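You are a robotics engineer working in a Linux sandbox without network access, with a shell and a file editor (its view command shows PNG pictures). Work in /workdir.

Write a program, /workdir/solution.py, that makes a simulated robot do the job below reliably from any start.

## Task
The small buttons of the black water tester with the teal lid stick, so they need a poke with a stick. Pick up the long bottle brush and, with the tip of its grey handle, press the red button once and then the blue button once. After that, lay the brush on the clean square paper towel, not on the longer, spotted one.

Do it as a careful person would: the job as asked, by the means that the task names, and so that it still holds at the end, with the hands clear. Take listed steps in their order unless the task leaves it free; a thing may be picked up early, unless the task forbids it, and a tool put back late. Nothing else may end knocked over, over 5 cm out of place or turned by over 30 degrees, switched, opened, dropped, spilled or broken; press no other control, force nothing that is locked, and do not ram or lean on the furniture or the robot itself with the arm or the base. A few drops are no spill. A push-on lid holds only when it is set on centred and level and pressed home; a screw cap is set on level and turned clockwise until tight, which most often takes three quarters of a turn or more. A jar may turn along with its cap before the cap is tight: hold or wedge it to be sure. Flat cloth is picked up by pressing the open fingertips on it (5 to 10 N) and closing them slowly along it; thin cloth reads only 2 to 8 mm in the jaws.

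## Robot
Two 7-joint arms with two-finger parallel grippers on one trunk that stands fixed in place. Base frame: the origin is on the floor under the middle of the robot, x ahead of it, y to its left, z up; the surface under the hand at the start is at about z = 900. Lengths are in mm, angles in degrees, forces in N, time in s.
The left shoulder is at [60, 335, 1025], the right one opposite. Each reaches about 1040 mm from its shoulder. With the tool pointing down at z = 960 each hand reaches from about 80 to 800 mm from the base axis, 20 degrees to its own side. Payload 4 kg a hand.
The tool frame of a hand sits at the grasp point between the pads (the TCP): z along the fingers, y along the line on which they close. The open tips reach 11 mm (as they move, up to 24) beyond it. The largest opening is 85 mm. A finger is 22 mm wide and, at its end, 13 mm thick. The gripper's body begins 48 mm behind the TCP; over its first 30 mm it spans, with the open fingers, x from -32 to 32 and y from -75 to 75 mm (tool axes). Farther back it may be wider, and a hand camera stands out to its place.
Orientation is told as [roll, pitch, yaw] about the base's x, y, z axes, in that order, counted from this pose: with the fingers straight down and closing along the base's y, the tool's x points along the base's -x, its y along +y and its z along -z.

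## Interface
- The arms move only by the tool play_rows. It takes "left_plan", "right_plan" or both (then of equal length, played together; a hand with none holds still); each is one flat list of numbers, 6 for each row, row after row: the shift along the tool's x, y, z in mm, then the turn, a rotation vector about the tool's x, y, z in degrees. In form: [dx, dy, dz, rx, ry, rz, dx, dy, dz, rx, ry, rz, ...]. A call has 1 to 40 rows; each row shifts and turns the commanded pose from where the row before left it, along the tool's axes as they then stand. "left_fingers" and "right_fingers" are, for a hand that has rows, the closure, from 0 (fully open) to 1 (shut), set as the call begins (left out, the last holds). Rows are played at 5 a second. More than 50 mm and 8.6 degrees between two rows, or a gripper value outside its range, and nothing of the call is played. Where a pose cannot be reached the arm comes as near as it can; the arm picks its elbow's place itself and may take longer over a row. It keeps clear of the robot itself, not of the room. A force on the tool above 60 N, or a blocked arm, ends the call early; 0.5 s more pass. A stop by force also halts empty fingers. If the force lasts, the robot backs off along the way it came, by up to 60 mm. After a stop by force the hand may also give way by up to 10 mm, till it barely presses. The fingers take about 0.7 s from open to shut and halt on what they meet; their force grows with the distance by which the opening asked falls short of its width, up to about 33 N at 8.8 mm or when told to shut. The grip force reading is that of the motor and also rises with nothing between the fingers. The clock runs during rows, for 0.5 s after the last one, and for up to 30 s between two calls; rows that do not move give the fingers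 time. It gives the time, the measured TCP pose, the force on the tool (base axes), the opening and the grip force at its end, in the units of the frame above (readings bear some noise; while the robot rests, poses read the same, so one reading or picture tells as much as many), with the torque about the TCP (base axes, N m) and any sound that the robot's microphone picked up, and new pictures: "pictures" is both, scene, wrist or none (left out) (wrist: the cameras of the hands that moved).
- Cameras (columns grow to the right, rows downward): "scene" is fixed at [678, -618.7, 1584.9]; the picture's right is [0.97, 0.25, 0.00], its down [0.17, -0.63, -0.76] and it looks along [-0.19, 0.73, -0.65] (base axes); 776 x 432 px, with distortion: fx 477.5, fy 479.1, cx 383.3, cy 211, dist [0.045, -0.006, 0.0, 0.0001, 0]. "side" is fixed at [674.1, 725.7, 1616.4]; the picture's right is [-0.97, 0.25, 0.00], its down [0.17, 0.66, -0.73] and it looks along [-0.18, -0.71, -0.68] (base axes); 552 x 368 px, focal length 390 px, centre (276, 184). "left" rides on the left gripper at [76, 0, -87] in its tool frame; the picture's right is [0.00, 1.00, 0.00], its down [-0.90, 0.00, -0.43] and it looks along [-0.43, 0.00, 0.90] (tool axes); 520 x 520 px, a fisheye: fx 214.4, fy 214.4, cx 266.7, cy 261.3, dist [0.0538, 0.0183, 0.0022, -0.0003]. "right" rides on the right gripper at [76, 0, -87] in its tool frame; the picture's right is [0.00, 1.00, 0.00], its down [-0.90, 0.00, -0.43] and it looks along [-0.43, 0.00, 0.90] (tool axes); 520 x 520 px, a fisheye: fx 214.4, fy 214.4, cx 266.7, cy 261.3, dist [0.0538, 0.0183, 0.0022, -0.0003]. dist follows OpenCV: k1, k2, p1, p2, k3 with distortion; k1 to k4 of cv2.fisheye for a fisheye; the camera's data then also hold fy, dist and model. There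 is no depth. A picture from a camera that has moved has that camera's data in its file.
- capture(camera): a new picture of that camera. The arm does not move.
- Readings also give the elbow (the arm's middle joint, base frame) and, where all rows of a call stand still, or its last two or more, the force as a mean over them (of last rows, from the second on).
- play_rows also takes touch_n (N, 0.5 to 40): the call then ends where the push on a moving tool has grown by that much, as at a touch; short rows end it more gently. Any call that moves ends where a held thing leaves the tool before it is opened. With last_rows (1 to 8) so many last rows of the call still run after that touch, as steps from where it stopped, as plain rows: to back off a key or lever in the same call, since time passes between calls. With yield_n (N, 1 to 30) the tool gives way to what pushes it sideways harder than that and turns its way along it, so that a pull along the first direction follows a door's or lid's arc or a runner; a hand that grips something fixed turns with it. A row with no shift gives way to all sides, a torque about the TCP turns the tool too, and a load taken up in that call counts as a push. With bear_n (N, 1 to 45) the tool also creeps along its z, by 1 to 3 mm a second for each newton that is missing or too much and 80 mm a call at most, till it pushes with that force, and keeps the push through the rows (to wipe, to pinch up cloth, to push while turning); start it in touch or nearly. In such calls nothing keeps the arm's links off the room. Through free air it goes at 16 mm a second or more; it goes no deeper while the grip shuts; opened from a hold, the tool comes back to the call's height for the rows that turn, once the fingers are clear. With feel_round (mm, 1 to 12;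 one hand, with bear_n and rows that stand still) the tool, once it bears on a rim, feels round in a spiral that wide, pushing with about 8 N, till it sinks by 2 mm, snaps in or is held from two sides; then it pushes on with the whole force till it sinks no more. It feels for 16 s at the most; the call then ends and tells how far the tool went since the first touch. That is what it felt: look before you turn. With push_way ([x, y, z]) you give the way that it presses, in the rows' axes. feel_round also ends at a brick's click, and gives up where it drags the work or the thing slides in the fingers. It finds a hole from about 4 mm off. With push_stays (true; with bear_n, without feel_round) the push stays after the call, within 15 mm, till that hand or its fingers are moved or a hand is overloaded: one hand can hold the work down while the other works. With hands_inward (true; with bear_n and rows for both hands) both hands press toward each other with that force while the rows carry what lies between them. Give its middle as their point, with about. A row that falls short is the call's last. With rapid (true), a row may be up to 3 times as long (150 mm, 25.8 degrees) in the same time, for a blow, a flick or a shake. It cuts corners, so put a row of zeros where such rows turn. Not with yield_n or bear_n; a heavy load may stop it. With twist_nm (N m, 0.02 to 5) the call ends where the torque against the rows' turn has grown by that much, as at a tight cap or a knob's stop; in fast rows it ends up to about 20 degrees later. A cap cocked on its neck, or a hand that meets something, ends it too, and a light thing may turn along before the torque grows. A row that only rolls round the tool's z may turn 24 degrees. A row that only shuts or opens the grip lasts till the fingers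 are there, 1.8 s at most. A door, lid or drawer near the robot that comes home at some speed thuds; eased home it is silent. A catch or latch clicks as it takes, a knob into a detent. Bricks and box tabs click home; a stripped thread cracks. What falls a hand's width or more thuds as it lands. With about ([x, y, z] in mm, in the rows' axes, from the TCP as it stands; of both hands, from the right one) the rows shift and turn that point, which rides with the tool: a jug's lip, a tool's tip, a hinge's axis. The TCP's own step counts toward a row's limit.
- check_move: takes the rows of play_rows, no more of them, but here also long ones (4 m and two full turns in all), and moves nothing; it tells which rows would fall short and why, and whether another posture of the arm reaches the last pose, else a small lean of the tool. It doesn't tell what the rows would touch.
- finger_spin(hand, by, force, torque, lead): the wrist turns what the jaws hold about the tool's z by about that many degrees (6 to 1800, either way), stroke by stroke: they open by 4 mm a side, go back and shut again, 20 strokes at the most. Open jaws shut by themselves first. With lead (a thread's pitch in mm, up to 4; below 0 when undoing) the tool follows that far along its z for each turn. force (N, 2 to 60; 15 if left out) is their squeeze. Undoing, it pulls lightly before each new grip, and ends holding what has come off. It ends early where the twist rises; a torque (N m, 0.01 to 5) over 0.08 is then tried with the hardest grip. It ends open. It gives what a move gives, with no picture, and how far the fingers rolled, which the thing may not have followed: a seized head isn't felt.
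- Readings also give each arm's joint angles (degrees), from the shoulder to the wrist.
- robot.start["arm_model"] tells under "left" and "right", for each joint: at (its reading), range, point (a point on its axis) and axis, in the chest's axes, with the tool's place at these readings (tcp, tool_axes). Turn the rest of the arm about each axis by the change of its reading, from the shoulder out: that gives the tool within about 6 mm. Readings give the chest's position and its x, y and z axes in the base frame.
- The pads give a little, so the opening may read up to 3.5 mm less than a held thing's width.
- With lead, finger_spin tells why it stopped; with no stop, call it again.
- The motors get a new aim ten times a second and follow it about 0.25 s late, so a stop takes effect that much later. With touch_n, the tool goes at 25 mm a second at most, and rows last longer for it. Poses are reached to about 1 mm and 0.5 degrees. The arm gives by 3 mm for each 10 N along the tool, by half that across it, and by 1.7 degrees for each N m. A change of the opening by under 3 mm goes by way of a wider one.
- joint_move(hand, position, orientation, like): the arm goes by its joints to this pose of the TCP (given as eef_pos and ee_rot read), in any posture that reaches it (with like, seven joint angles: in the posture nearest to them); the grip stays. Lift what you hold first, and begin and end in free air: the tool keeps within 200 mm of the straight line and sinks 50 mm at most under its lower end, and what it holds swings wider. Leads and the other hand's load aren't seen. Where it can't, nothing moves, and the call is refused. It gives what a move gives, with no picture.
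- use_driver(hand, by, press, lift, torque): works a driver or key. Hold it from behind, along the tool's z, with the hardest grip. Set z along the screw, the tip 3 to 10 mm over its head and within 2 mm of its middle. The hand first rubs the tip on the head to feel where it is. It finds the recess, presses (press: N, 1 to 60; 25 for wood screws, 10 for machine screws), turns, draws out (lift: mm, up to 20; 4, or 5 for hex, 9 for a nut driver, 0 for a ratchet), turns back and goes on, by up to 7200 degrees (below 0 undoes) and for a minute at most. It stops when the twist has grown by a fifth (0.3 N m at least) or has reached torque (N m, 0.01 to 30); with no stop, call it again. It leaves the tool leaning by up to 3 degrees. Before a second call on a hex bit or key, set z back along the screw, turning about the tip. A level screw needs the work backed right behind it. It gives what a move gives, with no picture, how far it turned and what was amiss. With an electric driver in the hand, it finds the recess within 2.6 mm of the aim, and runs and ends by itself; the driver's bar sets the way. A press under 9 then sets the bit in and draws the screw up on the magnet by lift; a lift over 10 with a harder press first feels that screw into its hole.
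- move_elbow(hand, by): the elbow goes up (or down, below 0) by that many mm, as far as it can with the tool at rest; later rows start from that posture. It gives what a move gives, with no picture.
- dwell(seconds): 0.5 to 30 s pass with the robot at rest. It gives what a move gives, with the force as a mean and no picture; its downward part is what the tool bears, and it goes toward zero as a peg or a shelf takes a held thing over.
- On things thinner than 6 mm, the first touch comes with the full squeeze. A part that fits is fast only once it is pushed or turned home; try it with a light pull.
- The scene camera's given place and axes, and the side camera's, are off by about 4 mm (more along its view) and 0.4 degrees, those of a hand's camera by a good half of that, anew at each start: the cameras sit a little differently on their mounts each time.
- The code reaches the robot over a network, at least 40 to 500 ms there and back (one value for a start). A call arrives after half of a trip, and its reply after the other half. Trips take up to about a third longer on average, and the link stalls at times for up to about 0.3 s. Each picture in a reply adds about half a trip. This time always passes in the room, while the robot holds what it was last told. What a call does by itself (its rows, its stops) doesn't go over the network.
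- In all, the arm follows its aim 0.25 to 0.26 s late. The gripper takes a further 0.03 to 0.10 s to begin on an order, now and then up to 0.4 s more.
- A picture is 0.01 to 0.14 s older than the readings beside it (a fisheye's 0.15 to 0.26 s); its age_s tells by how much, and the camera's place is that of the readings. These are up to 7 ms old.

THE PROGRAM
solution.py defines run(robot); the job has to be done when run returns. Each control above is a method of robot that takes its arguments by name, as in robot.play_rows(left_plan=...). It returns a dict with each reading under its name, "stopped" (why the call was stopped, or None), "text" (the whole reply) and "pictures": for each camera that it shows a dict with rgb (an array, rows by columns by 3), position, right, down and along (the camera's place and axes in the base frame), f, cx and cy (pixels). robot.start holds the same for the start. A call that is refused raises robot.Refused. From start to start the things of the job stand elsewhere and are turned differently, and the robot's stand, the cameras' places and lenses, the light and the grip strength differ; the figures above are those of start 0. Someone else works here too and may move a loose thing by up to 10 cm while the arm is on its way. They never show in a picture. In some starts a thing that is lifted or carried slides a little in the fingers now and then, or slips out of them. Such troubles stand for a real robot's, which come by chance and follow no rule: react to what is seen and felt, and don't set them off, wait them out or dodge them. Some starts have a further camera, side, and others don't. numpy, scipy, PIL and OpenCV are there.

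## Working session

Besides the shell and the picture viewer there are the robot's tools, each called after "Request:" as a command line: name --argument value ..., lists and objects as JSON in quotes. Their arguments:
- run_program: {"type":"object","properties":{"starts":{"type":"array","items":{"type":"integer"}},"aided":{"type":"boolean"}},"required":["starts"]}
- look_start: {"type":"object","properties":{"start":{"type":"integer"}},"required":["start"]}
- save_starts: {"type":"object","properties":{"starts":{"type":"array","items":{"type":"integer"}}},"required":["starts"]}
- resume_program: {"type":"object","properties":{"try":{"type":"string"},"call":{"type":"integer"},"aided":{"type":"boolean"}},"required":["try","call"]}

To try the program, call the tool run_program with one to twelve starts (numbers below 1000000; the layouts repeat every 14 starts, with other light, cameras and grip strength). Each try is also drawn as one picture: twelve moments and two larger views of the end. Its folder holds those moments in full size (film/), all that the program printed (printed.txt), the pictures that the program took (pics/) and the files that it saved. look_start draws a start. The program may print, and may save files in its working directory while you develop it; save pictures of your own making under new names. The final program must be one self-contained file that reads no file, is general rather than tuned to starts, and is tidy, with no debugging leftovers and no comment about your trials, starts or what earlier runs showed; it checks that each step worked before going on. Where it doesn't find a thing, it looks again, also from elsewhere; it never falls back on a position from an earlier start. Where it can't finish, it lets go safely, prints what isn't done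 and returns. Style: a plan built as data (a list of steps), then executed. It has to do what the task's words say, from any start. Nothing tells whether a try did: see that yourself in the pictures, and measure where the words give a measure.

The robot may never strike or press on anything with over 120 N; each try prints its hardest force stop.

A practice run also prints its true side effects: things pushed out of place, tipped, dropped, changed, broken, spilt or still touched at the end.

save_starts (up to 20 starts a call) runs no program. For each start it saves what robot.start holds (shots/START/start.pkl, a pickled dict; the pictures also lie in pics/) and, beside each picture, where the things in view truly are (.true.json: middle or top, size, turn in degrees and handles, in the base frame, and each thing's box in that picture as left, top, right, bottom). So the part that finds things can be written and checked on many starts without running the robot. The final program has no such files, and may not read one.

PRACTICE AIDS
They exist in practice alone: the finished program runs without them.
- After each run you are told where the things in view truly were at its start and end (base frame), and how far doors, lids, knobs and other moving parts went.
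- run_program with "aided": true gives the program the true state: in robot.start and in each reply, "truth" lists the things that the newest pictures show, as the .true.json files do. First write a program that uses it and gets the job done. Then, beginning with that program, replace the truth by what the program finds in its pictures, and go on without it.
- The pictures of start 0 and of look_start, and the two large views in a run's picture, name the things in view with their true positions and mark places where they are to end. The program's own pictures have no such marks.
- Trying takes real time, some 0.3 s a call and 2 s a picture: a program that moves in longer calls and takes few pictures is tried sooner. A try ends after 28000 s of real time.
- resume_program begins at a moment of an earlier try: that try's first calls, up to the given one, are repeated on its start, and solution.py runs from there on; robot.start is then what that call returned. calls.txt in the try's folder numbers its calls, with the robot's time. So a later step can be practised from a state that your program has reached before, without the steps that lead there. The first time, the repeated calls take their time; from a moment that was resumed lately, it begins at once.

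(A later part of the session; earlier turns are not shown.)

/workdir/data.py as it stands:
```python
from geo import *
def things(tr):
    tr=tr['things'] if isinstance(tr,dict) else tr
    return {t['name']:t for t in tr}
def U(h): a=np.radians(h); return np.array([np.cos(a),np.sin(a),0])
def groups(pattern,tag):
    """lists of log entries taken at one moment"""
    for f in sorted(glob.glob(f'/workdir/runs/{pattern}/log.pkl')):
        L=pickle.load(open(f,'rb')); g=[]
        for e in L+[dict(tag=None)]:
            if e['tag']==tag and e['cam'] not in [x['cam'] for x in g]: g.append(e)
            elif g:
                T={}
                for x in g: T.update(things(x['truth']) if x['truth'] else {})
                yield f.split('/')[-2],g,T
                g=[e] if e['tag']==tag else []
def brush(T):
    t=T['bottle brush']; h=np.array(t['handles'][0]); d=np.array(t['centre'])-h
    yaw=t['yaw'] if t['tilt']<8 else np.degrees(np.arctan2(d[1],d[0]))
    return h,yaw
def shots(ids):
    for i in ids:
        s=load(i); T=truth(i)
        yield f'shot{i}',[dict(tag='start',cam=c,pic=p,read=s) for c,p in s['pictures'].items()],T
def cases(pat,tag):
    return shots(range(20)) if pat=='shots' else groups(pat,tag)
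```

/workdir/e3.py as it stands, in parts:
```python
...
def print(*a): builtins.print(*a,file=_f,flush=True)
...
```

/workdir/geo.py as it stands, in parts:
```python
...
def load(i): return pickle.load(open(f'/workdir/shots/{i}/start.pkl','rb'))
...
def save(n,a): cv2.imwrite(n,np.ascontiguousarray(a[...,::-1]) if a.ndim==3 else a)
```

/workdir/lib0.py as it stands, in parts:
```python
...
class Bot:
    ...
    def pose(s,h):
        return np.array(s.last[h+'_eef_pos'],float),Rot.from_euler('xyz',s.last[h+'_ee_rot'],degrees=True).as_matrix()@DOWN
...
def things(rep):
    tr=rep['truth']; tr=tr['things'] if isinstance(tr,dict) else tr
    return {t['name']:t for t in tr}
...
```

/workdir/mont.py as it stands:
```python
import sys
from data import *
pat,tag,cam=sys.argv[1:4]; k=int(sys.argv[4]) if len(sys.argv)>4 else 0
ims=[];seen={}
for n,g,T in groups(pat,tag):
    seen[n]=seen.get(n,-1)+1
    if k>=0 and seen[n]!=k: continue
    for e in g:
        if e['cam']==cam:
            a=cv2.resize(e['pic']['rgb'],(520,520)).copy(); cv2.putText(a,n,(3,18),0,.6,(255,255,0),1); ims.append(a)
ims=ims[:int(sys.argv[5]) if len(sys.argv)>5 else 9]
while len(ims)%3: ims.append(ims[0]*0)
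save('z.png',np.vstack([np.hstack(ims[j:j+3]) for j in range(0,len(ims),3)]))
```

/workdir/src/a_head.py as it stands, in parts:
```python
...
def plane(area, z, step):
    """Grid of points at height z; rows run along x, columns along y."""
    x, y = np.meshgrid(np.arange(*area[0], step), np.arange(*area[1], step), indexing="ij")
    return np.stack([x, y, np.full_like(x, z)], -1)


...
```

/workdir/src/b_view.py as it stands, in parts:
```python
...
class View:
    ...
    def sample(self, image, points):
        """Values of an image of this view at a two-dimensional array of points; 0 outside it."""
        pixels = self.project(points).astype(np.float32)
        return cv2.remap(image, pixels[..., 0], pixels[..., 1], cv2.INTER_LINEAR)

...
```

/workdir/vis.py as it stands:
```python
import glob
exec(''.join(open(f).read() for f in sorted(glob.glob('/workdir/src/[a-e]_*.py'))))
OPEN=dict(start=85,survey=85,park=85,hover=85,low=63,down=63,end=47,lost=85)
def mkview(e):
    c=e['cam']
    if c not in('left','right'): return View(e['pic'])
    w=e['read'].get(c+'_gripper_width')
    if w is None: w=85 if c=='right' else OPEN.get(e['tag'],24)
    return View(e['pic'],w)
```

View /workdir/z.png

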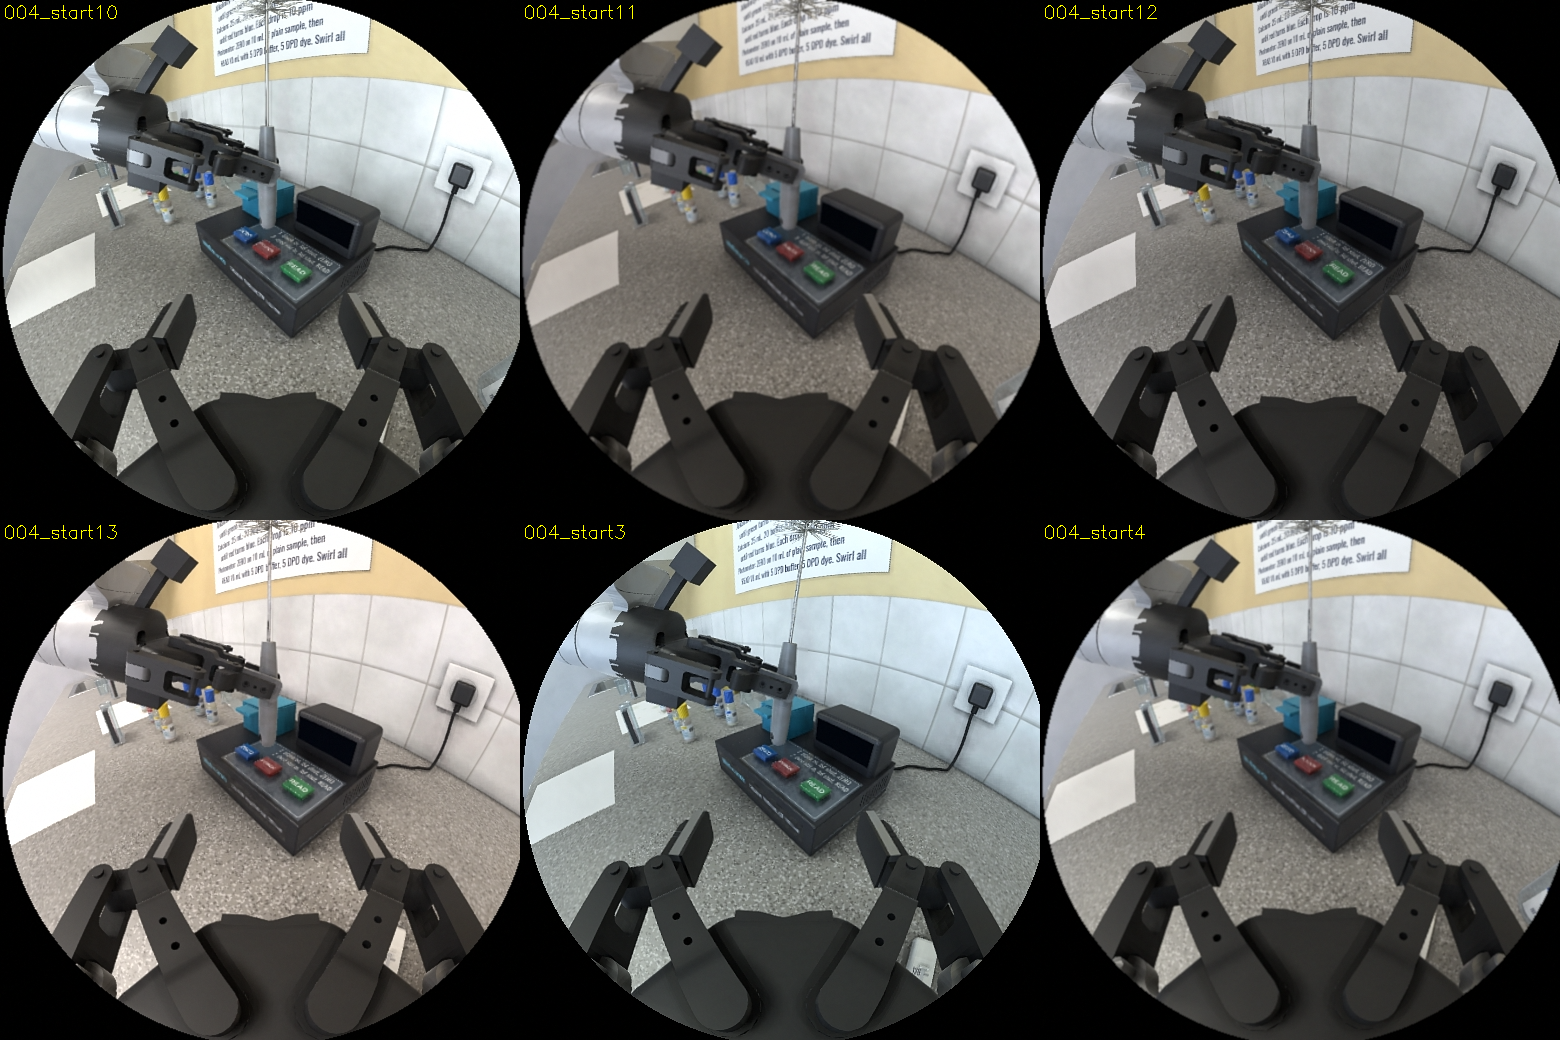

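```bash
cd /workdir && cat > t7.py <<'EOF'
from data import *
from vis import *
rows=[]
for run in ('004_start10','004_start11','004_start13'):
    L=pickle.load(open(f'runs/{run}/log.pkl','rb'))
    es=[e for e in L if e['cam']=='right' and e['tag'] in('over','off','touch')]
    rows.append(np.hstack([cv2.resize(e['pic']['rgb'][160:300,220:370],(260,243),interpolation=cv2.INTER_CUBIC) for e in es[:6]]))
for run in ('004_start10',):
  for n,g,T in list(groups(run,'towel'))[:1]:
    c=T['spare paper towel']['centre']; print({k:(v['centre'],v['size'],v['yaw']) for k,v in T.items() if 'towel' in k})
    rows.append(np.hstack([mkview(e).sample(e['pic']['rgb'],plane(((c[0]-200,c[0]+600),(c[1]-260,c[1]+520)),900,2.)[::-1,::-1]) for e in g]))
save('z.png',np.vstack(rows))
EOF
python t7.py
```

```text
Traceback (most recent call last):
  File "/workdir/t7.py", line 10, in <module>
    c=T['spare paper towel']['centre']; print({k:(v['centre'],v['size'],v['yaw']) for k,v in T.items() if 'towel' in k})
                                                              ~^^^^^^^^
KeyError: 'size'
```

View /workdir/z.png

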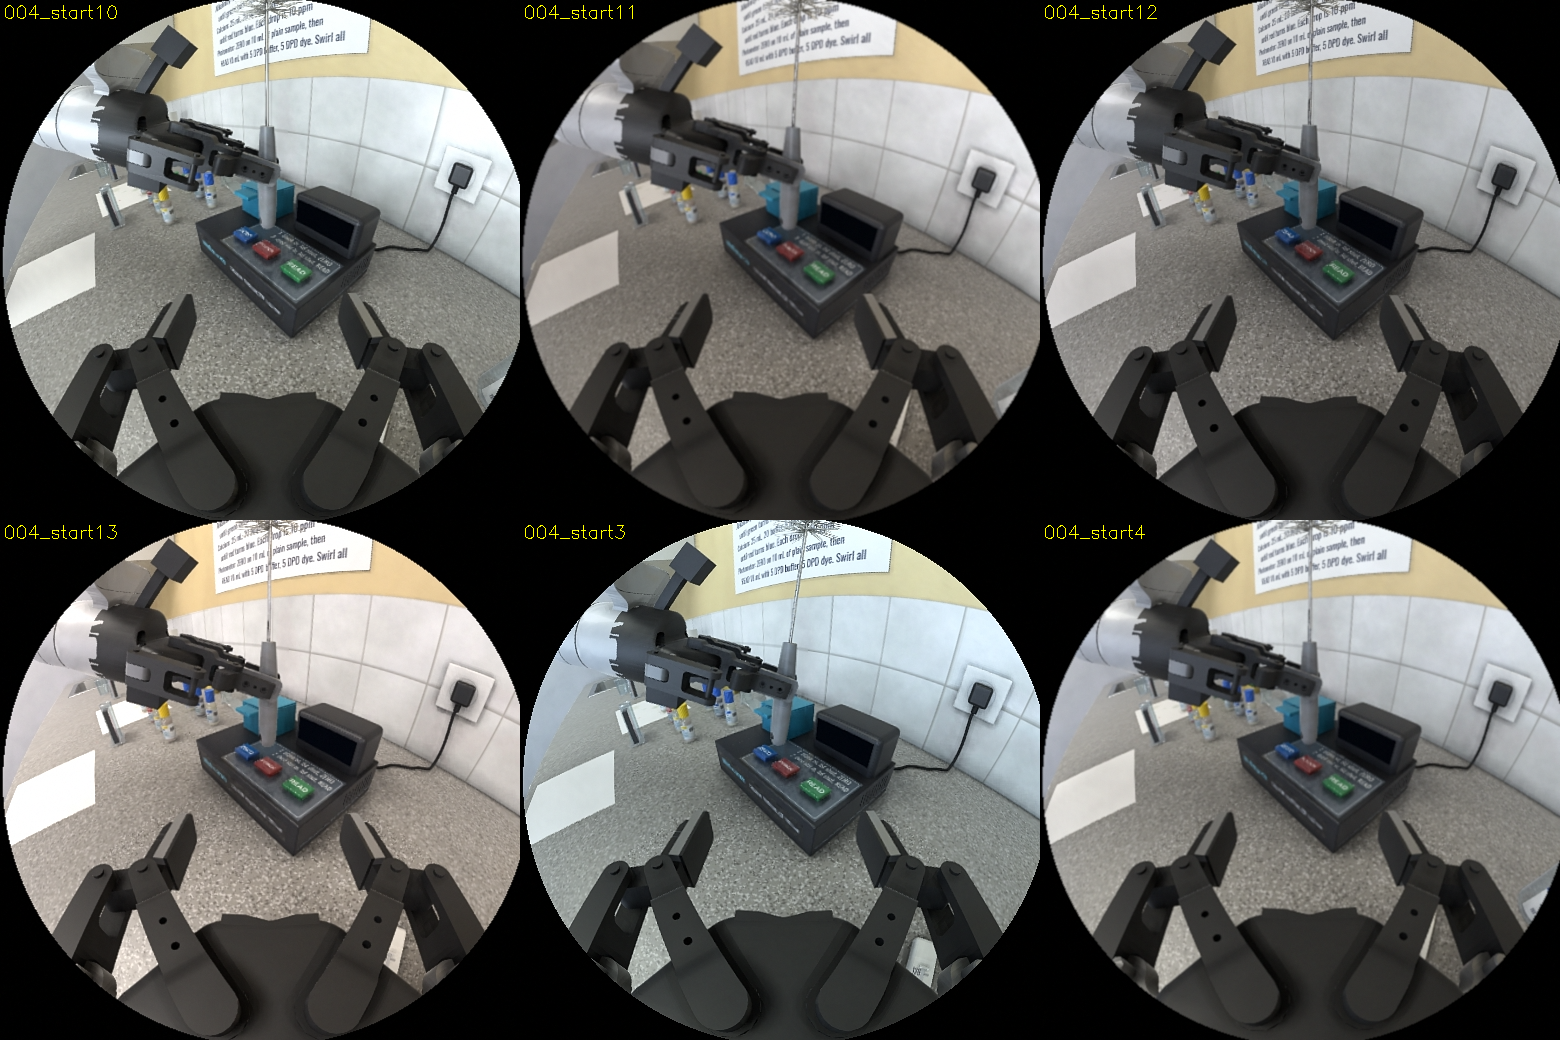

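```bash
cd /workdir && sed -i "s/(v\['centre'\],v\['size'\],v\['yaw'\])/v/" t7.py && python t7.py
```

```text
{'spare paper towel': {'name': 'spare paper towel', 'centre': [450.0, 350.0, 900.0], 'corners': [[566.0, 454.0, 900.0], [346.0, 466.0, 900.0], [334.0, 246.0, 900.0], [554.0, 234.0, 900.0]], 'top_z': 900.0}}
```

View /workdir/z.png

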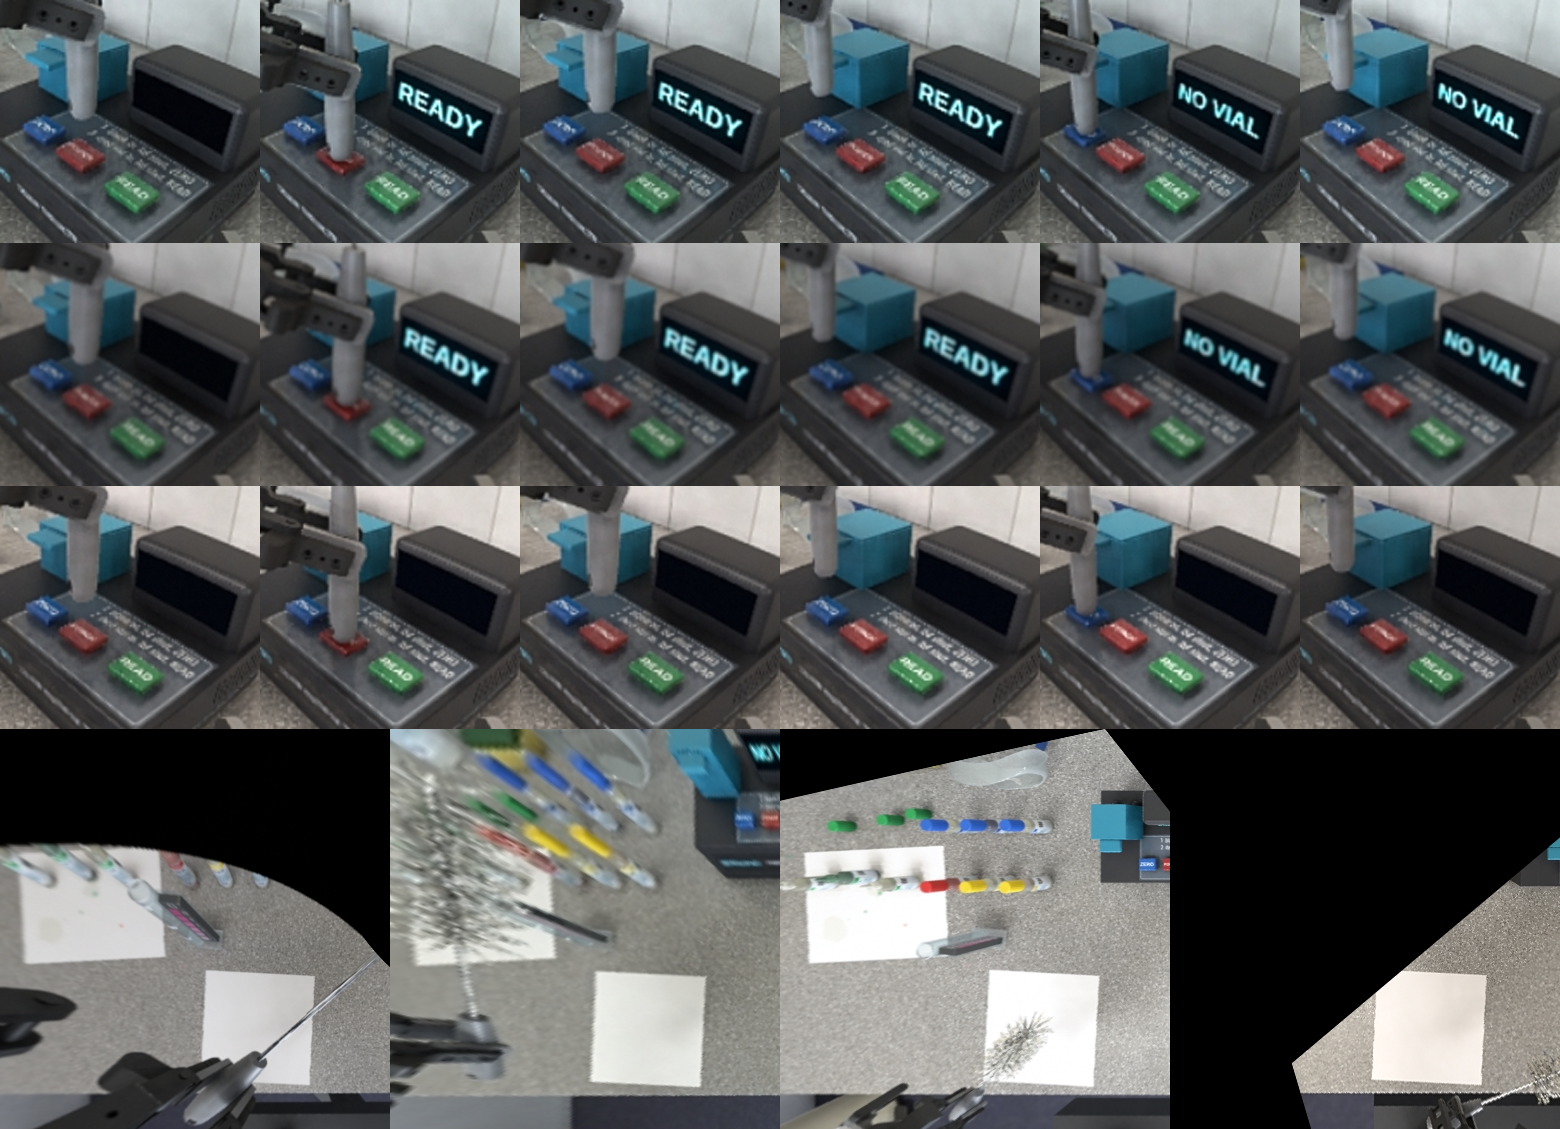

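```bash
cd /workdir && cat > t8.py <<'EOF'
from data import *
import os,re
for f in sorted(glob.glob('runs/*/log.pkl')):
    L=pickle.load(open(f,'rb')); d=os.path.dirname(f); out=[]
    for e in L:
        if e['cam']=='right' and e['tag'] in('touch','off'):
            a=e['pic']['rgb'][170:280,285:370].astype(int); out.append(int(((a[...,1]>150)&(a[...,2]>150)&(a[...,0]<a[...,1]-40)).sum()))
    print(d,out)
    if os.path.exists(d+'/dev.txt'):
        for l in open(d+'/dev.txt'):
            if ' touch left' in l or l.startswith('   F'): print('     ',l.strip()[:150])
EOF
python t8.py; ls runs/004_start13; cat runs/004_start13/calls.txt | tail -40 | cut -c1-200; python - <<'EOF'
import pickle
for r in ('004_start13','004_start10'):
  L=pickle.load(open(f'/workdir/runs/{r}/log.pkl','rb'))
  for e in L:
    if e['cam']=='right' and e['tag'] in('touch','off'):
        tr=e['truth']; tr=tr['things'] if isinstance(tr,dict) else tr
        print(r,e['tag'],[{k:v for k,v in t.items() if k not in('box','axis','centre','size','yaw','tilt')} for t in tr if t['name'] in('power button','zero button')])
EOF
```

```text
runs/002_start6 [175, 169, 143, 95]
runs/003_start0 [141, 192, 166, 149]
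runs/003_start1 [342, 342, 371, 355]
runs/003_start2 [394, 268, 154, 198]
runs/003_start3 []
runs/003_start4 []
runs/003_start5 []
runs/004_start10 [260, 235, 209, 234]
      [65.7] touch left err=10.1 hp=[-39.5  69. ] w=23.8 q=[-26  61 -72  92 -46 -16 100] click stopped in row 16 (left hand): the force on the tool changed 
      F [-0.2, -0.5, 1.9] tipz 965.0
      [74.9] touch left err=10.0 hp=[-40.1  69.1] w=23.8 q=[-31  60 -70  93 -47 -11 102] click stopped in row 17 (left hand): the force on the tool changed 
      F [0.4, 0.0, 1.2] tipz 964.8
runs/004_start11 [261, 245, 168, 215]
      [63.4] touch left err=11.0 hp=[-39.9  69.4] w=23.9 q=[-20  58 -58  81 -35  -4  83] click stopped in row 15 (left hand): the force on the tool changed 
      F [0.7, 0.8, 0.9] tipz 965.9
      [72.6] touch left err=11.3 hp=[-39.9  69. ] w=23.9 q=[-25  57 -58  82 -32   0  83] click stopped in row 16 (left hand): the force on the tool changed 
      F [-0.3, -0.1, 0.9] tipz 966.2
runs/004_start12 [156, 147, 112, 119]
      [71.2] touch left err=11.3 hp=[-39.9  69.3] w=23.9 q=[-14  59 -51  68 -21   5  67] click stopped in row 16 (left hand): the force on the tool changed 
      F [0.0, 0.6, 1.8] tipz 966.2
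      [81.6] touch left err=11.4 hp=[-39.8  69.3] w=23.9 q=[-19  60 -54  70 -19   7  68] click stopped in row 15 (left hand): the force on the tool changed 
      F [0.7, 0.3, 1.2] tipz 966.4
runs/004_start13 [43, 31, 74, 2]
      [68.8] touch left err=10.2 hp=[-39.9  69.9] w=23.8 q=[ -13   47  -29   84 -102   20  135] click stopped in row 17 (left hand): the force on the tool c
      F [1.1, 0.5, 1.9] tipz 965.1
      [77.9] touch left err=10.2 hp=[-40.1  69.7] w=23.8 q=[-18  47 -30  84 -93  24 129] click stopped in row 17 (left hand): the force on the tool changed 
      F [0.6, 0.1, 1.9] tipz 965.1
runs/004_start3 [276, 248, 216, 210]
      [74.0] touch left err=10.7 hp=[-39.9  69.2] w=23.6 q=[-21  60 -63  81 -58  -7 110] click stopped in row 16 (left hand): the force on the tool changed 
      F [-0.5, 0.7, 1.2] tipz 965.6
      [87.2] touch left err=10.7 hp=[-40.   69.6] w=23.6 q=[-26  59 -61  82 -59  -1 111] click stopped in row 15 (left hand): the force on the tool changed 
      F [-0.7, -0.5, 1.0] tipz 965.6
runs/004_start4 [0, 0, 0, 0]
      [66.6] touch left err=11.7 hp=[-39.8  69.2] w=23.8 q=[-38  58 -69  93 -47  -4 103] click stopped in row 14 (left hand): the force on the tool changed 
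      F [-0.4, -0.7, 1.4] tipz 966.7
      [76.5] touch left err=11.4 hp=[-40.3  69.3] w=23.8 q=[-42  57 -66  92 -45   4 102] click stopped in row 15 (left hand): the force on the tool changed 
      F [-0.9, 0.2, 2.1] tipz 966.4
runs/004_start5 [137, 201, 135, 140]
      [56.9] touch left err=11.0 hp=[-40.1  69.4] w=24.0 q=[ -25   43  -36   94 -103   22  142] click stopped in row 16 (left hand): the force on the tool c
      F [-0.5, -1.2, 1.6] tipz 966.0
      [65.8] touch left err=10.9 hp=[-39.9  69.3] w=24.0 q=[-29  44 -36  93 -94  25 135] click stopped in row 15 (left hand): the force on the tool changed 
      F [-0.4, -0.5, 2.2] tipz 965.9
runs/004_start7 [207, 200, 151, 153]
      [67.5] touch left err=12.4 hp=[-40.   69.4] w=23.9 q=[-22  61 -65  81 -65  -8 118] click stopped in row 14 (left hand): the force on the tool changed 
      F [-0.5, 0.6, 1.7] tipz 967.4
      [76.2] touch left err=12.6 hp=[-40.   69.3] w=23.9 q=[-25  58 -61  82 -79  -2 131] click stopped in row 15 (left hand): the force on the tool changed 
      F [-0.5, 0.7, 2.6] tipz 967.5
runs/004_start8 [226, 213, 235, 202]
      [85.4] touch left err=11.7 hp=[-40.2  69.1] w=23.4 q=[-20  60 -53  69 -22   8  71] click stopped in row 16 (left hand): the force on the tool changed 
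      F [-0.1, -0.7, 1.7] tipz 966.6
      [94.2] touch left err=11.9 hp=[-40.1  69. ] w=23.4 q=[-25  60 -55  70 -20  11  73] click stopped in row 15 (left hand): the force on the tool changed 
      F [-1.0, 0.1, 1.4] tipz 966.8
runs/004_start9 [198, 223, 177, 178]
      [64.1] touch left err=12.3 hp=[-40.   69.1] w=22.9 q=[-31  56 -66  93 -28  -7  81] click stopped in row 14 (left hand): the force on the tool changed 
      F [1.0, 0.2, 2.4] tipz 967.3
      [72.3] touch left err=12.2 hp=[-39.9  69. ] w=22.9 q=[-36  57 -66  93 -26  -3  80] click stopped in row 14 (left hand): the force on the tool changed 
      F [0.4, 0.8, 1.0] tipz 967.1
calls.txt
dev.txt
film
film.png
log.pkl
pics
printed.txt
solution.py
40 60.2 s capture
41 62.5 s play_rows
42 63.3 s play_rows
43 63.4 s capture
44 63.6 s capture
45 64.7 s play_rows
46 64.8 s capture
47 68.8 s play_rows
48 68.9 s capture
49 70.2 s play_rows
50 70.3 s capture
51 71.3 s play_rows
52 72.2 s play_rows
53 72.3 s capture
54 72.5 s capture
55 73.6 s play_rows
56 73.7 s capture
57 77.9 s play_rows
58 78.0 s capture
59 79.4 s play_rows
60 79.5 s capture
61 81.0 s play_rows
62 83.8 s play_rows
63 87.5 s play_rows
64 89.1 s play_rows
65 89.2 s capture
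66 89.4 s capture
67 89.6 s capture
68 89.8 s capture
69 91.2 s play_rows
70 91.4 s capture
71 91.5 s capture
72 95.9 s play_rows
73 96.0 s capture
74 97.9 s play_rows
75 99.6 s play_rows
76 100.5 s play_rows
77 100.6 s capture
78 100.8 s capture
79 101.1 s capture
004_start13 touch [{'name': 'power button', 'handles': [[830.0, 105.0, 966.0]], 'moves': 'slides', 'now': 2.7, 'shut_open': [0.0, 3.0]}, {'name': 'zero button', 'handles': [[830.0, 148.0, 969.0]], 'moves': 'slides', 'now': -0.0, 'shut_open': [0.0, 3.0]}]
004_start13 off [{'name': 'power button', 'handles': [[830.0, 105.0, 969.0]], 'moves': 'slides', 'now': -0.0, 'shut_open': [0.0, 3.0]}, {'name': 'zero button', 'handles': [[830.0, 148.0, 969.0]], 'moves': 'slides', 'now': -0.0, 'shut_open': [0.0, 3.0]}]
004_start13 touch [{'name': 'power button', 'handles': [[830.0, 105.0, 969.0]], 'moves': 'slides', 'now': -0.0, 'shut_open': [0.0, 3.0]}, {'name': 'zero button', 'handles': [[830.0, 148.0, 966.0]], 'moves': 'slides', 'now': 2.7, 'shut_open': [0.0, 3.0]}]
004_start13 off [{'name': 'power button', 'handles': [[830.0, 105.0, 969.0]], 'moves': 'slides', 'now': -0.0, 'shut_open': [0.0, 3.0]}, {'name': 'zero button', 'handles': [[830.0, 148.0, 969.0]], 'moves': 'slides', 'now': -0.0, 'shut_open': [0.0, 3.0]}]
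004_start10 touch [{'name': 'power button', 'handles': [[780.0, 55.0, 966.0]], 'moves': 'slides', 'now': 2.6, 'shut_open': [0.0, 3.0]}, {'name': 'zero button', 'handles': [[780.0, 98.0, 969.0]], 'moves': 'slides', 'now': -0.0, 'shut_open': [0.0, 3.0]}]
004_start10 off [{'name': 'power button', 'handles': [[780.0, 55.0, 969.0]], 'moves': 'slides', 'now': -0.0, 'shut_open': [0.0, 3.0]}, {'name': 'zero button', 'handles': [[780.0, 98.0, 969.0]], 'moves': 'slides', 'now': -0.0, 'shut_open': [0.0, 3.0]}]
004_start10 touch [{'name': 'power button', 'handles': [[780.0, 55.0, 969.0]], 'moves': 'slides', 'now': -0.0, 'shut_open': [0.0, 3.0]}, {'name': 'zero button', 'handles': [[780.0, 98.0, 966.0]], 'moves': 'slides', 'now': 2.7, 'shut_open': [0.0, 3.0]}]
004_start10 off [{'name': 'power button', 'handles': [[780.0, 55.0, 969.0]], 'moves': 'slides', 'now': -0.0, 'shut_open': [0.0, 3.0]}, {'name': 'zero button', 'handles': [[780.0, 98.0, 969.0]], 'moves': 'slides', 'now': -0.0, 'shut_open': [0.0, 3.0]}]
```

```bash
cd /workdir && python - <<'EOF'
import pickle
for r in ('004_start13','004_start4','004_start10'):
  L=pickle.load(open(f'/workdir/runs/{r}/log.pkl','rb'))
  for e in L:
    if e['cam']=='right' and e['tag'] in('off',):
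        tr=e['truth']; tr=tr['things'] if isinstance(tr,dict) else tr
        print(r,e['tag'],[t for t in tr if 'button' not in t['name'] and ('photo' in t['name'] or 'test' in t['name'] or 'lid' in t['name'] or 'meter' in t['name'])], [t['name'] for t in tr], e['read']); break
EOF
cat runs/004_start13/printed.txt | head; ls runs/004_start13/film; python mont.py '004_start[14]*' touch right 0 6
```

```text
004_start13 off [{'name': 'photometer lid', 'centre': [901.0, 190.0, 991.0], 'handles': [[862.0, 190.0, 1002.0]], 'moves': 'turns', 'axis': [0.0, 1.0, 0.0], 'pivot': [940.0, 190.0, 965.0], 'now': -0.0, 'shut_open': [0.0, 88.0]}, {'name': 'photometer', 'centre': [880.0, 130.0, 957.0], 'size': [220.0, 170.0, 115.0], 'yaw': -90.0, 'tilt': 0, 'foot_top_z': [900.0, 1015.0]}, {'name': 'pool thermometer', 'centre': [730.0, -138.0, 907.0], 'size': [26.0, 170.0, 14.0], 'yaw': -70.0, 'tilt': 0, 'foot_top_z': [900.0, 914.0]}] ['bottle brush', 'power button', 'zero button', 'spare paper towel', 'read button', 'photometer lid', 'photometer', 'pool thermometer', 'chlorine tablet', 'spare sample bottle cap', 'tablet tub', 'chlorine tablet', 'spare sample bottle', 'chlorine tablet', 'yellow dropper cap', 'blue dropper cap'] {'stopped': None, 'text': 'taken', 'taken': ''}
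004_start4 off [{'name': 'photometer lid', 'centre': [851.0, 240.0, 991.0], 'handles': [[812.0, 240.0, 1002.0]], 'moves': 'turns', 'axis': [0.0, 1.0, 0.0], 'pivot': [890.0, 240.0, 965.0], 'now': -0.0, 'shut_open': [0.0, 88.0]}, {'name': 'photometer', 'centre': [830.0, 180.0, 957.0], 'size': [220.0, 170.0, 115.0], 'yaw': -90.0, 'tilt': 0, 'foot_top_z': [900.0, 1015.0]}, {'name': 'pool thermometer', 'centre': [745.0, -50.0, 907.0], 'size': [26.0, 170.0, 14.0], 'yaw': -70.0, 'tilt': 0, 'foot_top_z': [900.0, 914.0]}] ['bottle brush', 'power button', 'zero button', 'spare paper towel', 'read button', 'photometer lid', 'photometer', 'pool thermometer', 'chlorine tablet', 'tablet tub', 'chlorine tablet', 'chlorine tablet', 'chlorine tablet', 'spare sample bottle cap', 'spare sample bottle', 'yellow dropper cap'] {'stopped': None, 'text': 'taken', 'taken': ''}
004_start10 off [{'name': 'photometer lid', 'centre': [851.0, 140.0, 991.0], 'handles': [[812.0, 140.0, 1002.0]], 'moves': 'turns', 'axis': [0.0, 1.0, 0.0], 'pivot': [890.0, 140.0, 965.0], 'now': -0.0, 'shut_open': [0.0, 88.0]}, {'name': 'photometer', 'centre': [830.0, 80.0, 957.0], 'size': [220.0, 170.0, 115.0], 'yaw': -90.0, 'tilt': 0, 'foot_top_z': [900.0, 1015.0]}, {'name': 'pool thermometer', 'centre': [743.0, -150.0, 907.0], 'size': [26.0, 170.0, 14.0], 'yaw': -70.0, 'tilt': 0, 'foot_top_z': [900.0, 914.0]}] ['bottle brush', 'power button', 'zero button', 'spare paper towel', 'read button', 'photometer lid', 'photometer', 'pool thermometer', 'tablet tub', 'chlorine tablet', 'chlorine tablet', 'spare sample bottle cap', 'chlorine tablet', 'spare sample bottle', 'yellow dropper cap', 'blue dropper cap'] {'stopped': None, 'text': 'taken', 'taken': ''}
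00_0s.png
01_18s.png
02_20s.png
03_34s.png
04_46s.png
05_52s.png
06_65s.png
07_70s.png
08_84s.png
09_90s.png
10_96s.png
11_101s.png
```

View /workdir/runs/004_start13/film.png

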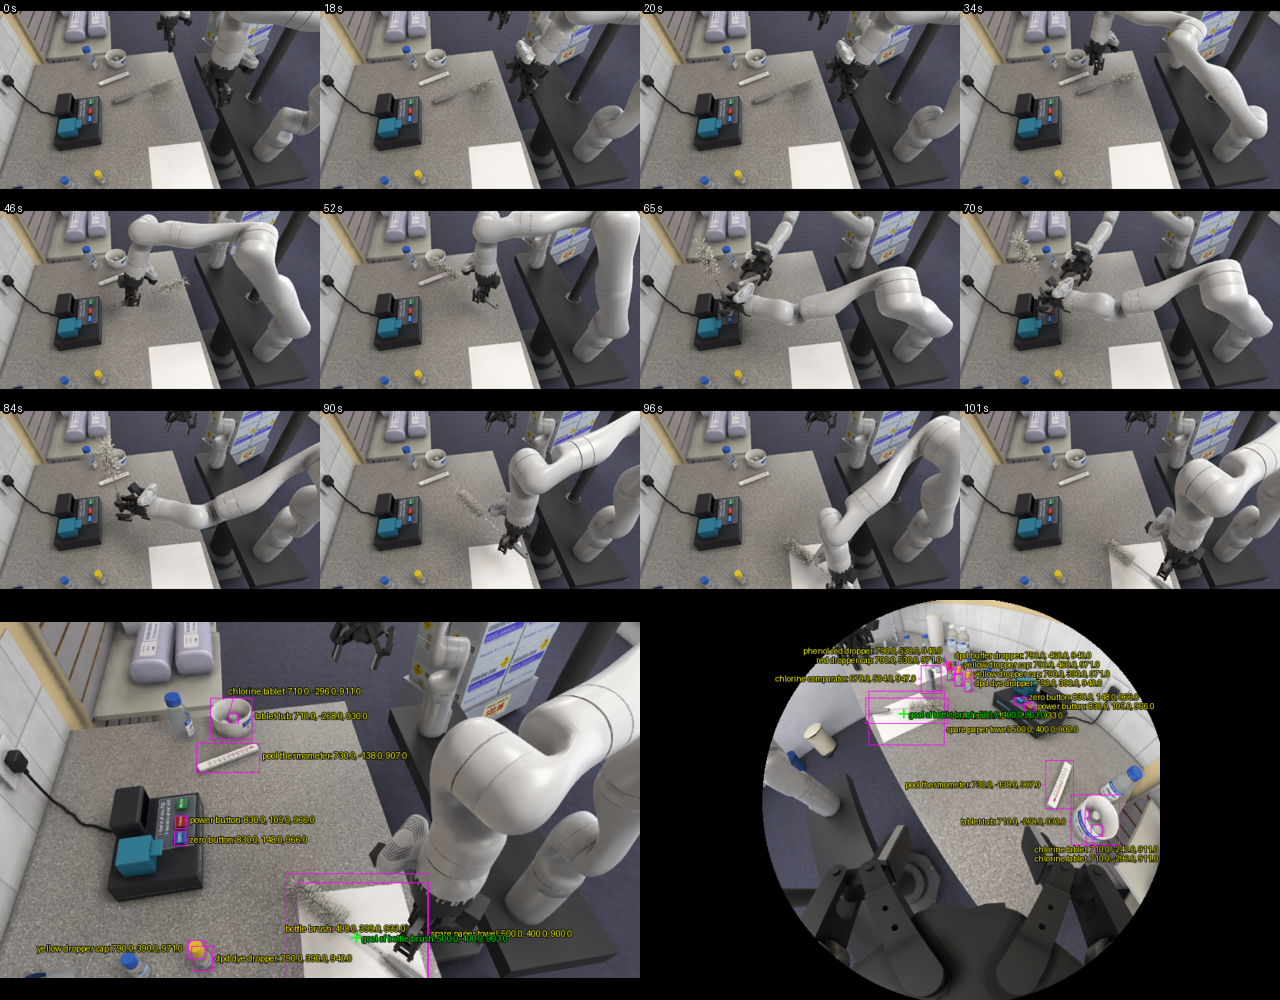

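```bash
cd /workdir && cat > e4.py <<'EOF'
def run(robot):
    b=Bot(robot); b.rep=lambda *a:None
    def state(tag):
        r=robot.capture(camera='right'); T=things(r); a=r['pictures']['right']['rgb'][185:262,300:360].astype(int)
        L=b.last
        print(tag,L['clock'],'z',L['left_eef_pos'][2],'F',L['left_force'],'btn',T['power button']['now'],'heard',L.get('heard'),'lit',int(((a[...,1]>150)&(a[...,2]>150)&(a[...,0]<a[...,1]-40)).sum()),(L['stopped'] or '')[:300])
    b.last=robot.dwell(seconds=.5); state('start')
    p,R=b.pose('left'); p0=p.copy()
    def down(mm,n=1,**kw): b.last=robot.play_rows(left_plan=[float(x) for x in list(R.T@[0,0,-mm/n])+[0,0,0]]*n,**kw)
    down(10,3); state('near')
    for k in range(16):
        down(.6); state(k)
        if b.last['left_force'][2]>9: break
    down(-15,3); state('off')
    for k in range(3):
        down(27,18,touch_n=6); state('touch'); print(b.last['text'][-330:]) if k==0 else None
        down(-15,3); state('off')
EOF
cat lib0.py e4.py > solution.py
```

```text
(no output)
```

Request:
resume_program --try "004_start13" --call 45 --aided true

```text
start 13: the program ran to its end; ended at 100 s after 50 calls; force stops 0; side effects: bottle brush is still touched; picture: runs/005_start13/film.png
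truly, at the start (base frame, mm): bottle brush middle [583.0, -4.0, 932.0], turned -168.0 degrees; power button middle [830.0, 105.0, 966.0], slid to -0.0 (shut 0.0, open 3.0); zero button middle [830.0, 148.0, 966.0], slid to -0.0 (shut 0.0, open 3.0); spare paper towel middle [500.0, 400.0, 900.0]; pool thermometer middle [730.0, -138.0, 907.0], turned -70.0 degrees; chlorine tablet middle [682.0, -268.0, 911.0], turned -90.0 degrees; chlorine tablet middle [710.0, -240.0, 911.0], turned -90.0 degrees; tablet tub middle [710.0, -268.0, 930.0], turned -90.0 degrees; chlorine tablet middle [710.0, -296.0, 911.0], turned -90.0 degrees; chlorine tablet middle [738.0, -268.0, 911.0], turned -90.0 degrees; read button middle [830.0, 55.0, 966.0], slid to -0.0 (shut 0.0, open 3.0); top right test bench drawer middle [701.0, -113.0, 769.0], slid to 0.0 (shut 0.0, open 655.0); spare sample bottle cap middle [850.0, -258.0, 1023.0], turned -84.0 degrees; chlorine comparator middle [678.0, 504.0, 947.0], turned -96.0 degrees
truly, at the end (base frame, mm): bottle brush middle [822.0, 111.0, 1146.0], turned -29.0 degrees; power button middle [830.0, 105.0, 966.0], slid to -0.0 (shut 0.0, open 3.0); zero button middle [830.0, 148.0, 966.0], slid to -0.0 (shut 0.0, open 3.0); spare paper towel middle [500.0, 400.0, 900.0]; read button middle [830.0, 55.0, 966.0], slid to -0.0 (shut 0.0, open 3.0); photometer lid middle [901.0, 190.0, 991.0], turned to -0.0 degrees (shut 0.0, open 88.0); photometer middle [880.0, 130.0, 957.0], turned -90.0 degrees; pool thermometer middle [730.0, -138.0, 907.0], turned -70.0 degrees; chlorine tablet middle [710.0, -240.0, 911.0], turned -90.0 degrees; spare sample bottle cap middle [850.0, -258.0, 1023.0], turned -84.0 degrees; top right test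 bench drawer middle [701.0, -113.0, 769.0], slid to 0.0 (shut 0.0, open 655.0); tablet tub middle [710.0, -268.0, 930.0], turned -90.0 degrees; spare sample bottle middle [850.0, -258.0, 964.0], turned -84.0 degrees; yellow dropper cap middle [790.0, 390.0, 971.0], turned -85.0 degrees; chlorine tablet middle [682.0, -268.0, 911.0], turned -90.0 degrees; blue dropper cap middle [900.0, 390.0, 971.0], turned -94.0 degrees
truly, parts that move: power button slides from 0 (shut) to 3 (open) mm: -0 at the start, -0 to 3 on the way, -0 at the end; zero button slides from 0 (shut) to 3 (open) mm: -0 at the start, -0 to -0 on the way, -0 at the end; read button slides from 0 (shut) to 3 (open) mm: -0 at the start, -0 to -0 on the way, -0 at the end; top right test bench drawer slides from 0 (shut) to 655 (open) mm: 0 at the start, 0 to 0 on the way, 0 at the end; photometer lid turns from 0 (shut) to 88 (open) degrees: -0 at the start, -0 to -0 on the way, -0 at the end; second right test bench drawer slides from 0 (shut) to 655 (open) mm: 0 at the start, 0 to 0 on the way, 0 at the end
start 65.2 z 1052.4 F [-0.1, 0.3, 0.1] btn -0.0 heard None lit 0 
near 66.6 z 1043.9 F [0.2, -0.1, -0.6] btn -0.0 heard None lit 0 
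0 67.6 z 1042.6 F [0.5, -0.6, -0.6] btn -0.0 heard None lit 0 
1 68.8 z 1041.0 F [0.0, 0.0, -0.6] btn -0.0 heard None lit 0 
2 69.8 z 1041.4 F [0.6, -0.5, -1.0] btn -0.0 heard None lit 0 
3 70.8 z 1040.9 F [-0.6, -0.2, -1.7] btn -0.0 heard None lit 0 
4 71.8 z 1040.3 F [-0.1, -0.2, 0.2] btn 0.2 heard None lit 0 
5 72.8 z 1040.3 F [0.6, 0.5, -0.6] btn 0.2 heard None lit 0 
6 73.9 z 1039.5 F [0.3, -0.1, 0.6] btn 0.9 heard None lit 0 
7 75.2 z 1038.8 F [0.6, -0.4, -0.5] btn 1.6 heard None lit 223 
8 76.1 z 1037.9 F [0.7, 0.3, 1.1] btn 2.3 heard click lit 254 
9 77.1 z 1037.5 F [-0.7, -0.6, 0.7] btn 2.9 heard None lit 254 
10 78.1 z 1037.3 F [-1.1, -0.1, 2.3] btn 3.0 heard None lit 237 
11 79.1 z 1037.3 F [0.5, -0.5, 2.2] btn 3.0 heard None lit 243 
12 80.1 z 1037.3 F [-0.5, 0.0, 3.0] btn 3.0 heard None lit 260 
13 81.1 z 1037.3 F [-0.3, 0.7, 3.8] btn 3.0 heard None lit 256 
14 82.1 z 1037.2 F [-1.1, 0.7, 5.5] btn 3.0 heard None lit 248 
15 83.1 z 1037.2 F [-1.1, 0.7, 5.2] btn 3.0 heard None lit 241 
off 84.5 z 1047.4 F [0.1, 0.1, -0.6] btn -0.0 heard None lit 244 
touch 88.0 z 1037.5 F [-1.0, 0.4, 1.8] btn 2.6 heard click lit 0 stopped in row 13 (left hand): the force on the tool changed by as much as was asked; the commanded pose now lies on the row's line, as far along as the tool got
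nts allow a turn about the tool's z of: [50.0, -360.0]
chest position: [-0.2, -0.0, 1024.7]
chest axes: [[1.0, 0.0, 0.0], [0.0, 1.0, 0.0], [0.0, 0.0, 1.0]]
heard: click
stopped in row 13 (left hand): the force on the tool changed by as much as was asked; the commanded pose now lies on the row's line, as far along as the tool got
off 89.4 z 1051.5 F [-0.1, 0.0, -0.3] btn -0.0 heard None lit 0 
touch 93.1 z 1037.7 F [-0.7, -1.0, 1.5] btn 2.5 heard click lit 209 stopped in row 15 (left hand): the force on the tool changed by as much as was asked; the commanded pose now lies on the row's line, as far along as the tool got
off 94.5 z 1052.5 F [0.1, -1.3, -1.5] btn -0.0 heard None lit 234 
touch 98.3 z 1037.5 F [0.6, -0.1, 2.4] btn 2.6 heard click lit 0 stopped in row 15 (left hand): the force on the tool changed by as much as was asked; the commanded pose now lies on the row's line, as far along as the tool got
off 99.7 z 1052.3 F [-0.9, -0.5, -0.8] btn -0.0 heard None lit 0
```

```bash
cd /workdir && cat > e5.py <<'EOF'
def run(robot):
    b=Bot(robot); b.rep=lambda *a:None
    def lit():
        r=robot.capture(camera='right'); T=things(r); a=r['pictures']['right']['rgb'][185:262,300:360].astype(int)
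        return int(((a[...,1]>150)&(a[...,2]>150)&(a[...,0]<a[...,1]-40)).sum()>40),T['power button']['now']
    b.last=robot.dwell(seconds=.5)
    p,R=b.pose('left')
    def down(mm,n=1,still=0,**kw): b.last=robot.play_rows(left_plan=[float(x) for x in list(R.T@[0,0,-mm/n])+[0,0,0]]*n+[0.]*6*still,**kw)
    down(4,2); z0=b.last['left_eef_pos'][2]; top=z0-1040.4
    for k in range(18):
        d=top+[6,8,4,10,1.5,6][k%6]; out=[]
        down(d,int(d/2)+1,3,touch_n=25); out.append((b.last['left_force'][2],b.last.get('heard'),*lit()))
        while b.last['left_force'][2]<3.5:
            down(3,2,3,touch_n=25); d+=3; out.append((b.last['left_force'][2],b.last.get('heard'),*lit()))
        down(-d,3,1); print(k,round(d-top,1),out,'after',lit(),b.last.get('heard'),b.last['left_eef_pos'][2])
EOF
cat lib0.py e5.py > solution.py
```

```text
(no output)
```

Request:
resume_program --try "004_start13" --call 45 --aided true

```text
start 13: the program ran to its end; ended at 164 s after 90 calls; force stops 0; side effects: bottle brush is still touched; picture: runs/006_start13/film.png
truly, at the start (base frame, mm): bottle brush middle [583.0, -4.0, 932.0], turned -168.0 degrees; power button middle [830.0, 105.0, 966.0], slid to -0.0 (shut 0.0, open 3.0); zero button middle [830.0, 148.0, 966.0], slid to -0.0 (shut 0.0, open 3.0); spare paper towel middle [500.0, 400.0, 900.0]; pool thermometer middle [730.0, -138.0, 907.0], turned -70.0 degrees; chlorine tablet middle [682.0, -268.0, 911.0], turned -90.0 degrees; chlorine tablet middle [710.0, -240.0, 911.0], turned -90.0 degrees; tablet tub middle [710.0, -268.0, 930.0], turned -90.0 degrees; chlorine tablet middle [710.0, -296.0, 911.0], turned -90.0 degrees; chlorine tablet middle [738.0, -268.0, 911.0], turned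 -90.0 degrees; read button middle [830.0, 55.0, 966.0], slid to -0.0 (shut 0.0, open 3.0); top right test bench drawer middle [701.0, -113.0, 769.0], slid to 0.0 (shut 0.0, open 655.0); spare sample bottle cap middle [850.0, -258.0, 1023.0], turned -84.0 degrees; chlorine comparator middle [678.0, 504.0, 947.0], turned -96.0 degrees
truly, at the end (base frame, mm): bottle brush middle [824.0, 108.0, 1143.0], turned -31.0 degrees; power button middle [830.0, 105.0, 966.0], slid to -0.0 (shut 0.0, open 3.0); zero button middle [830.0, 148.0, 966.0], slid to -0.0 (shut 0.0, open 3.0); spare paper towel middle [500.0, 400.0, 900.0]; read button middle [830.0, 55.0, 966.0], slid to -0.0 (shut 0.0, open 3.0); photometer lid middle [901.0, 190.0, 991.0], turned to -0.0 degrees (shut 0.0, open 88.0); photometer middle [880.0, 130.0, 957.0], turned -90.0 degrees; pool thermometer middle [730.0, -138.0, 907.0], turned -70.0 degrees; chlorine tablet middle [710.0, -240.0, 911.0], turned -90.0 degrees; spare sample bottle cap middle [850.0, -258.0, 1023.0], turned -84.0 degrees; tablet tub middle [710.0, -268.0, 930.0], turned -90.0 degrees; spare sample bottle middle [850.0, -258.0, 964.0], turned -84.0 degrees; yellow dropper cap middle [790.0, 390.0, 971.0], turned -85.0 degrees; chlorine tablet middle [682.0, -268.0, 911.0], turned -90.0 degrees; blue dropper cap middle [900.0, 390.0, 971.0], turned -94.0 degrees; dpd dye dropper middle [790.0, 390.0, 940.0], turned -85.0 degrees
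truly, parts that move: power button slides from 0 (shut) to 3 (open) mm: -0 at the start, -0 to 3 on the way, -0 at the end; zero button slides from 0 (shut) to 3 (open) mm: -0 at the start, -0 to -0 on the way, -0 at the end; read button slides from 0 (shut) to 3 (open) mm: -0 at the start, -0 to -0 on the way, -0 at the end; top right test bench drawer slides from 0 (shut) to 655 (open) mm: 0 at the start, 0 to 0 on the way, 0 at the end; photometer lid turns from 0 (shut) to 88 (open) degrees: -0 at the start, -0 to -0 on the way, -0 at the end
0 6.0 [(4.7, 'click', 0, 3.0)] after (0, -0.0) None 1048.2
1 8.0 [(5.5, 'click', 1, 3.0)] after (1, -0.0) None 1049.6
2 7.0 [(3.0, 'click', 0, 3.0), (5.2, None, 0, 3.0)] after (0, -0.0) None 1049.1
3 10.0 [(6.7, 'click', 1, 3.0)] after (1, -0.0) None 1048.7
4 7.5 [(1.6, 'click', 1, 1.9), (2.4, None, 1, 3.0), (5.1, None, 1, 3.0)] after (1, -0.0) None 1049.8
5 9.0 [(3.1, 'click', 0, 3.0), (5.3, None, 0, 3.0)] after (0, -0.0) None 1049.3
6 6.0 [(4.6, 'click', 1, 3.0)] after (1, -0.0) None 1049.0
7 8.0 [(5.6, 'click', 0, 3.0)] after (1, -0.0) None 1048.4
8 7.0 [(2.8, 'click', 0, 3.0), (4.7, None, 0, 3.0)] after (0, -0.0) None 1049.5
9 10.0 [(8.2, 'click', 1, 3.0)] after (1, -0.0) None 1049.0
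10 7.5 [(0.9, None, 0, 1.4), (2.8, 'click', 0, 3.0), (5.5, None, 0, 3.0)] after (0, -0.0) None 1049.4
11 6.0 [(4.0, 'click', 1, 3.0)] after (1, -0.0) None 1049.3
12 6.0 [(4.3, 'click', 0, 3.0)] after (0, -0.0) None 1048.9
13 8.0 [(4.8, 'click', 1, 3.0)] after (1, -0.0) None 1049.5
14 4.0 [(3.9, 'click', 0, 3.0)] after (0, -0.0) None 1048.8
15 10.0 [(7.5, 'click', 1, 3.0)] after (1, -0.0) None 1049.3
16 4.5 [(0.5, 'click', 0, 1.8), (3.6, None, 0, 3.0)] after (0, -0.0) None 1049.4
17 6.0 [(3.8, 'click', 1, 3.0)] after (1, -0.0) None 1048.9
```

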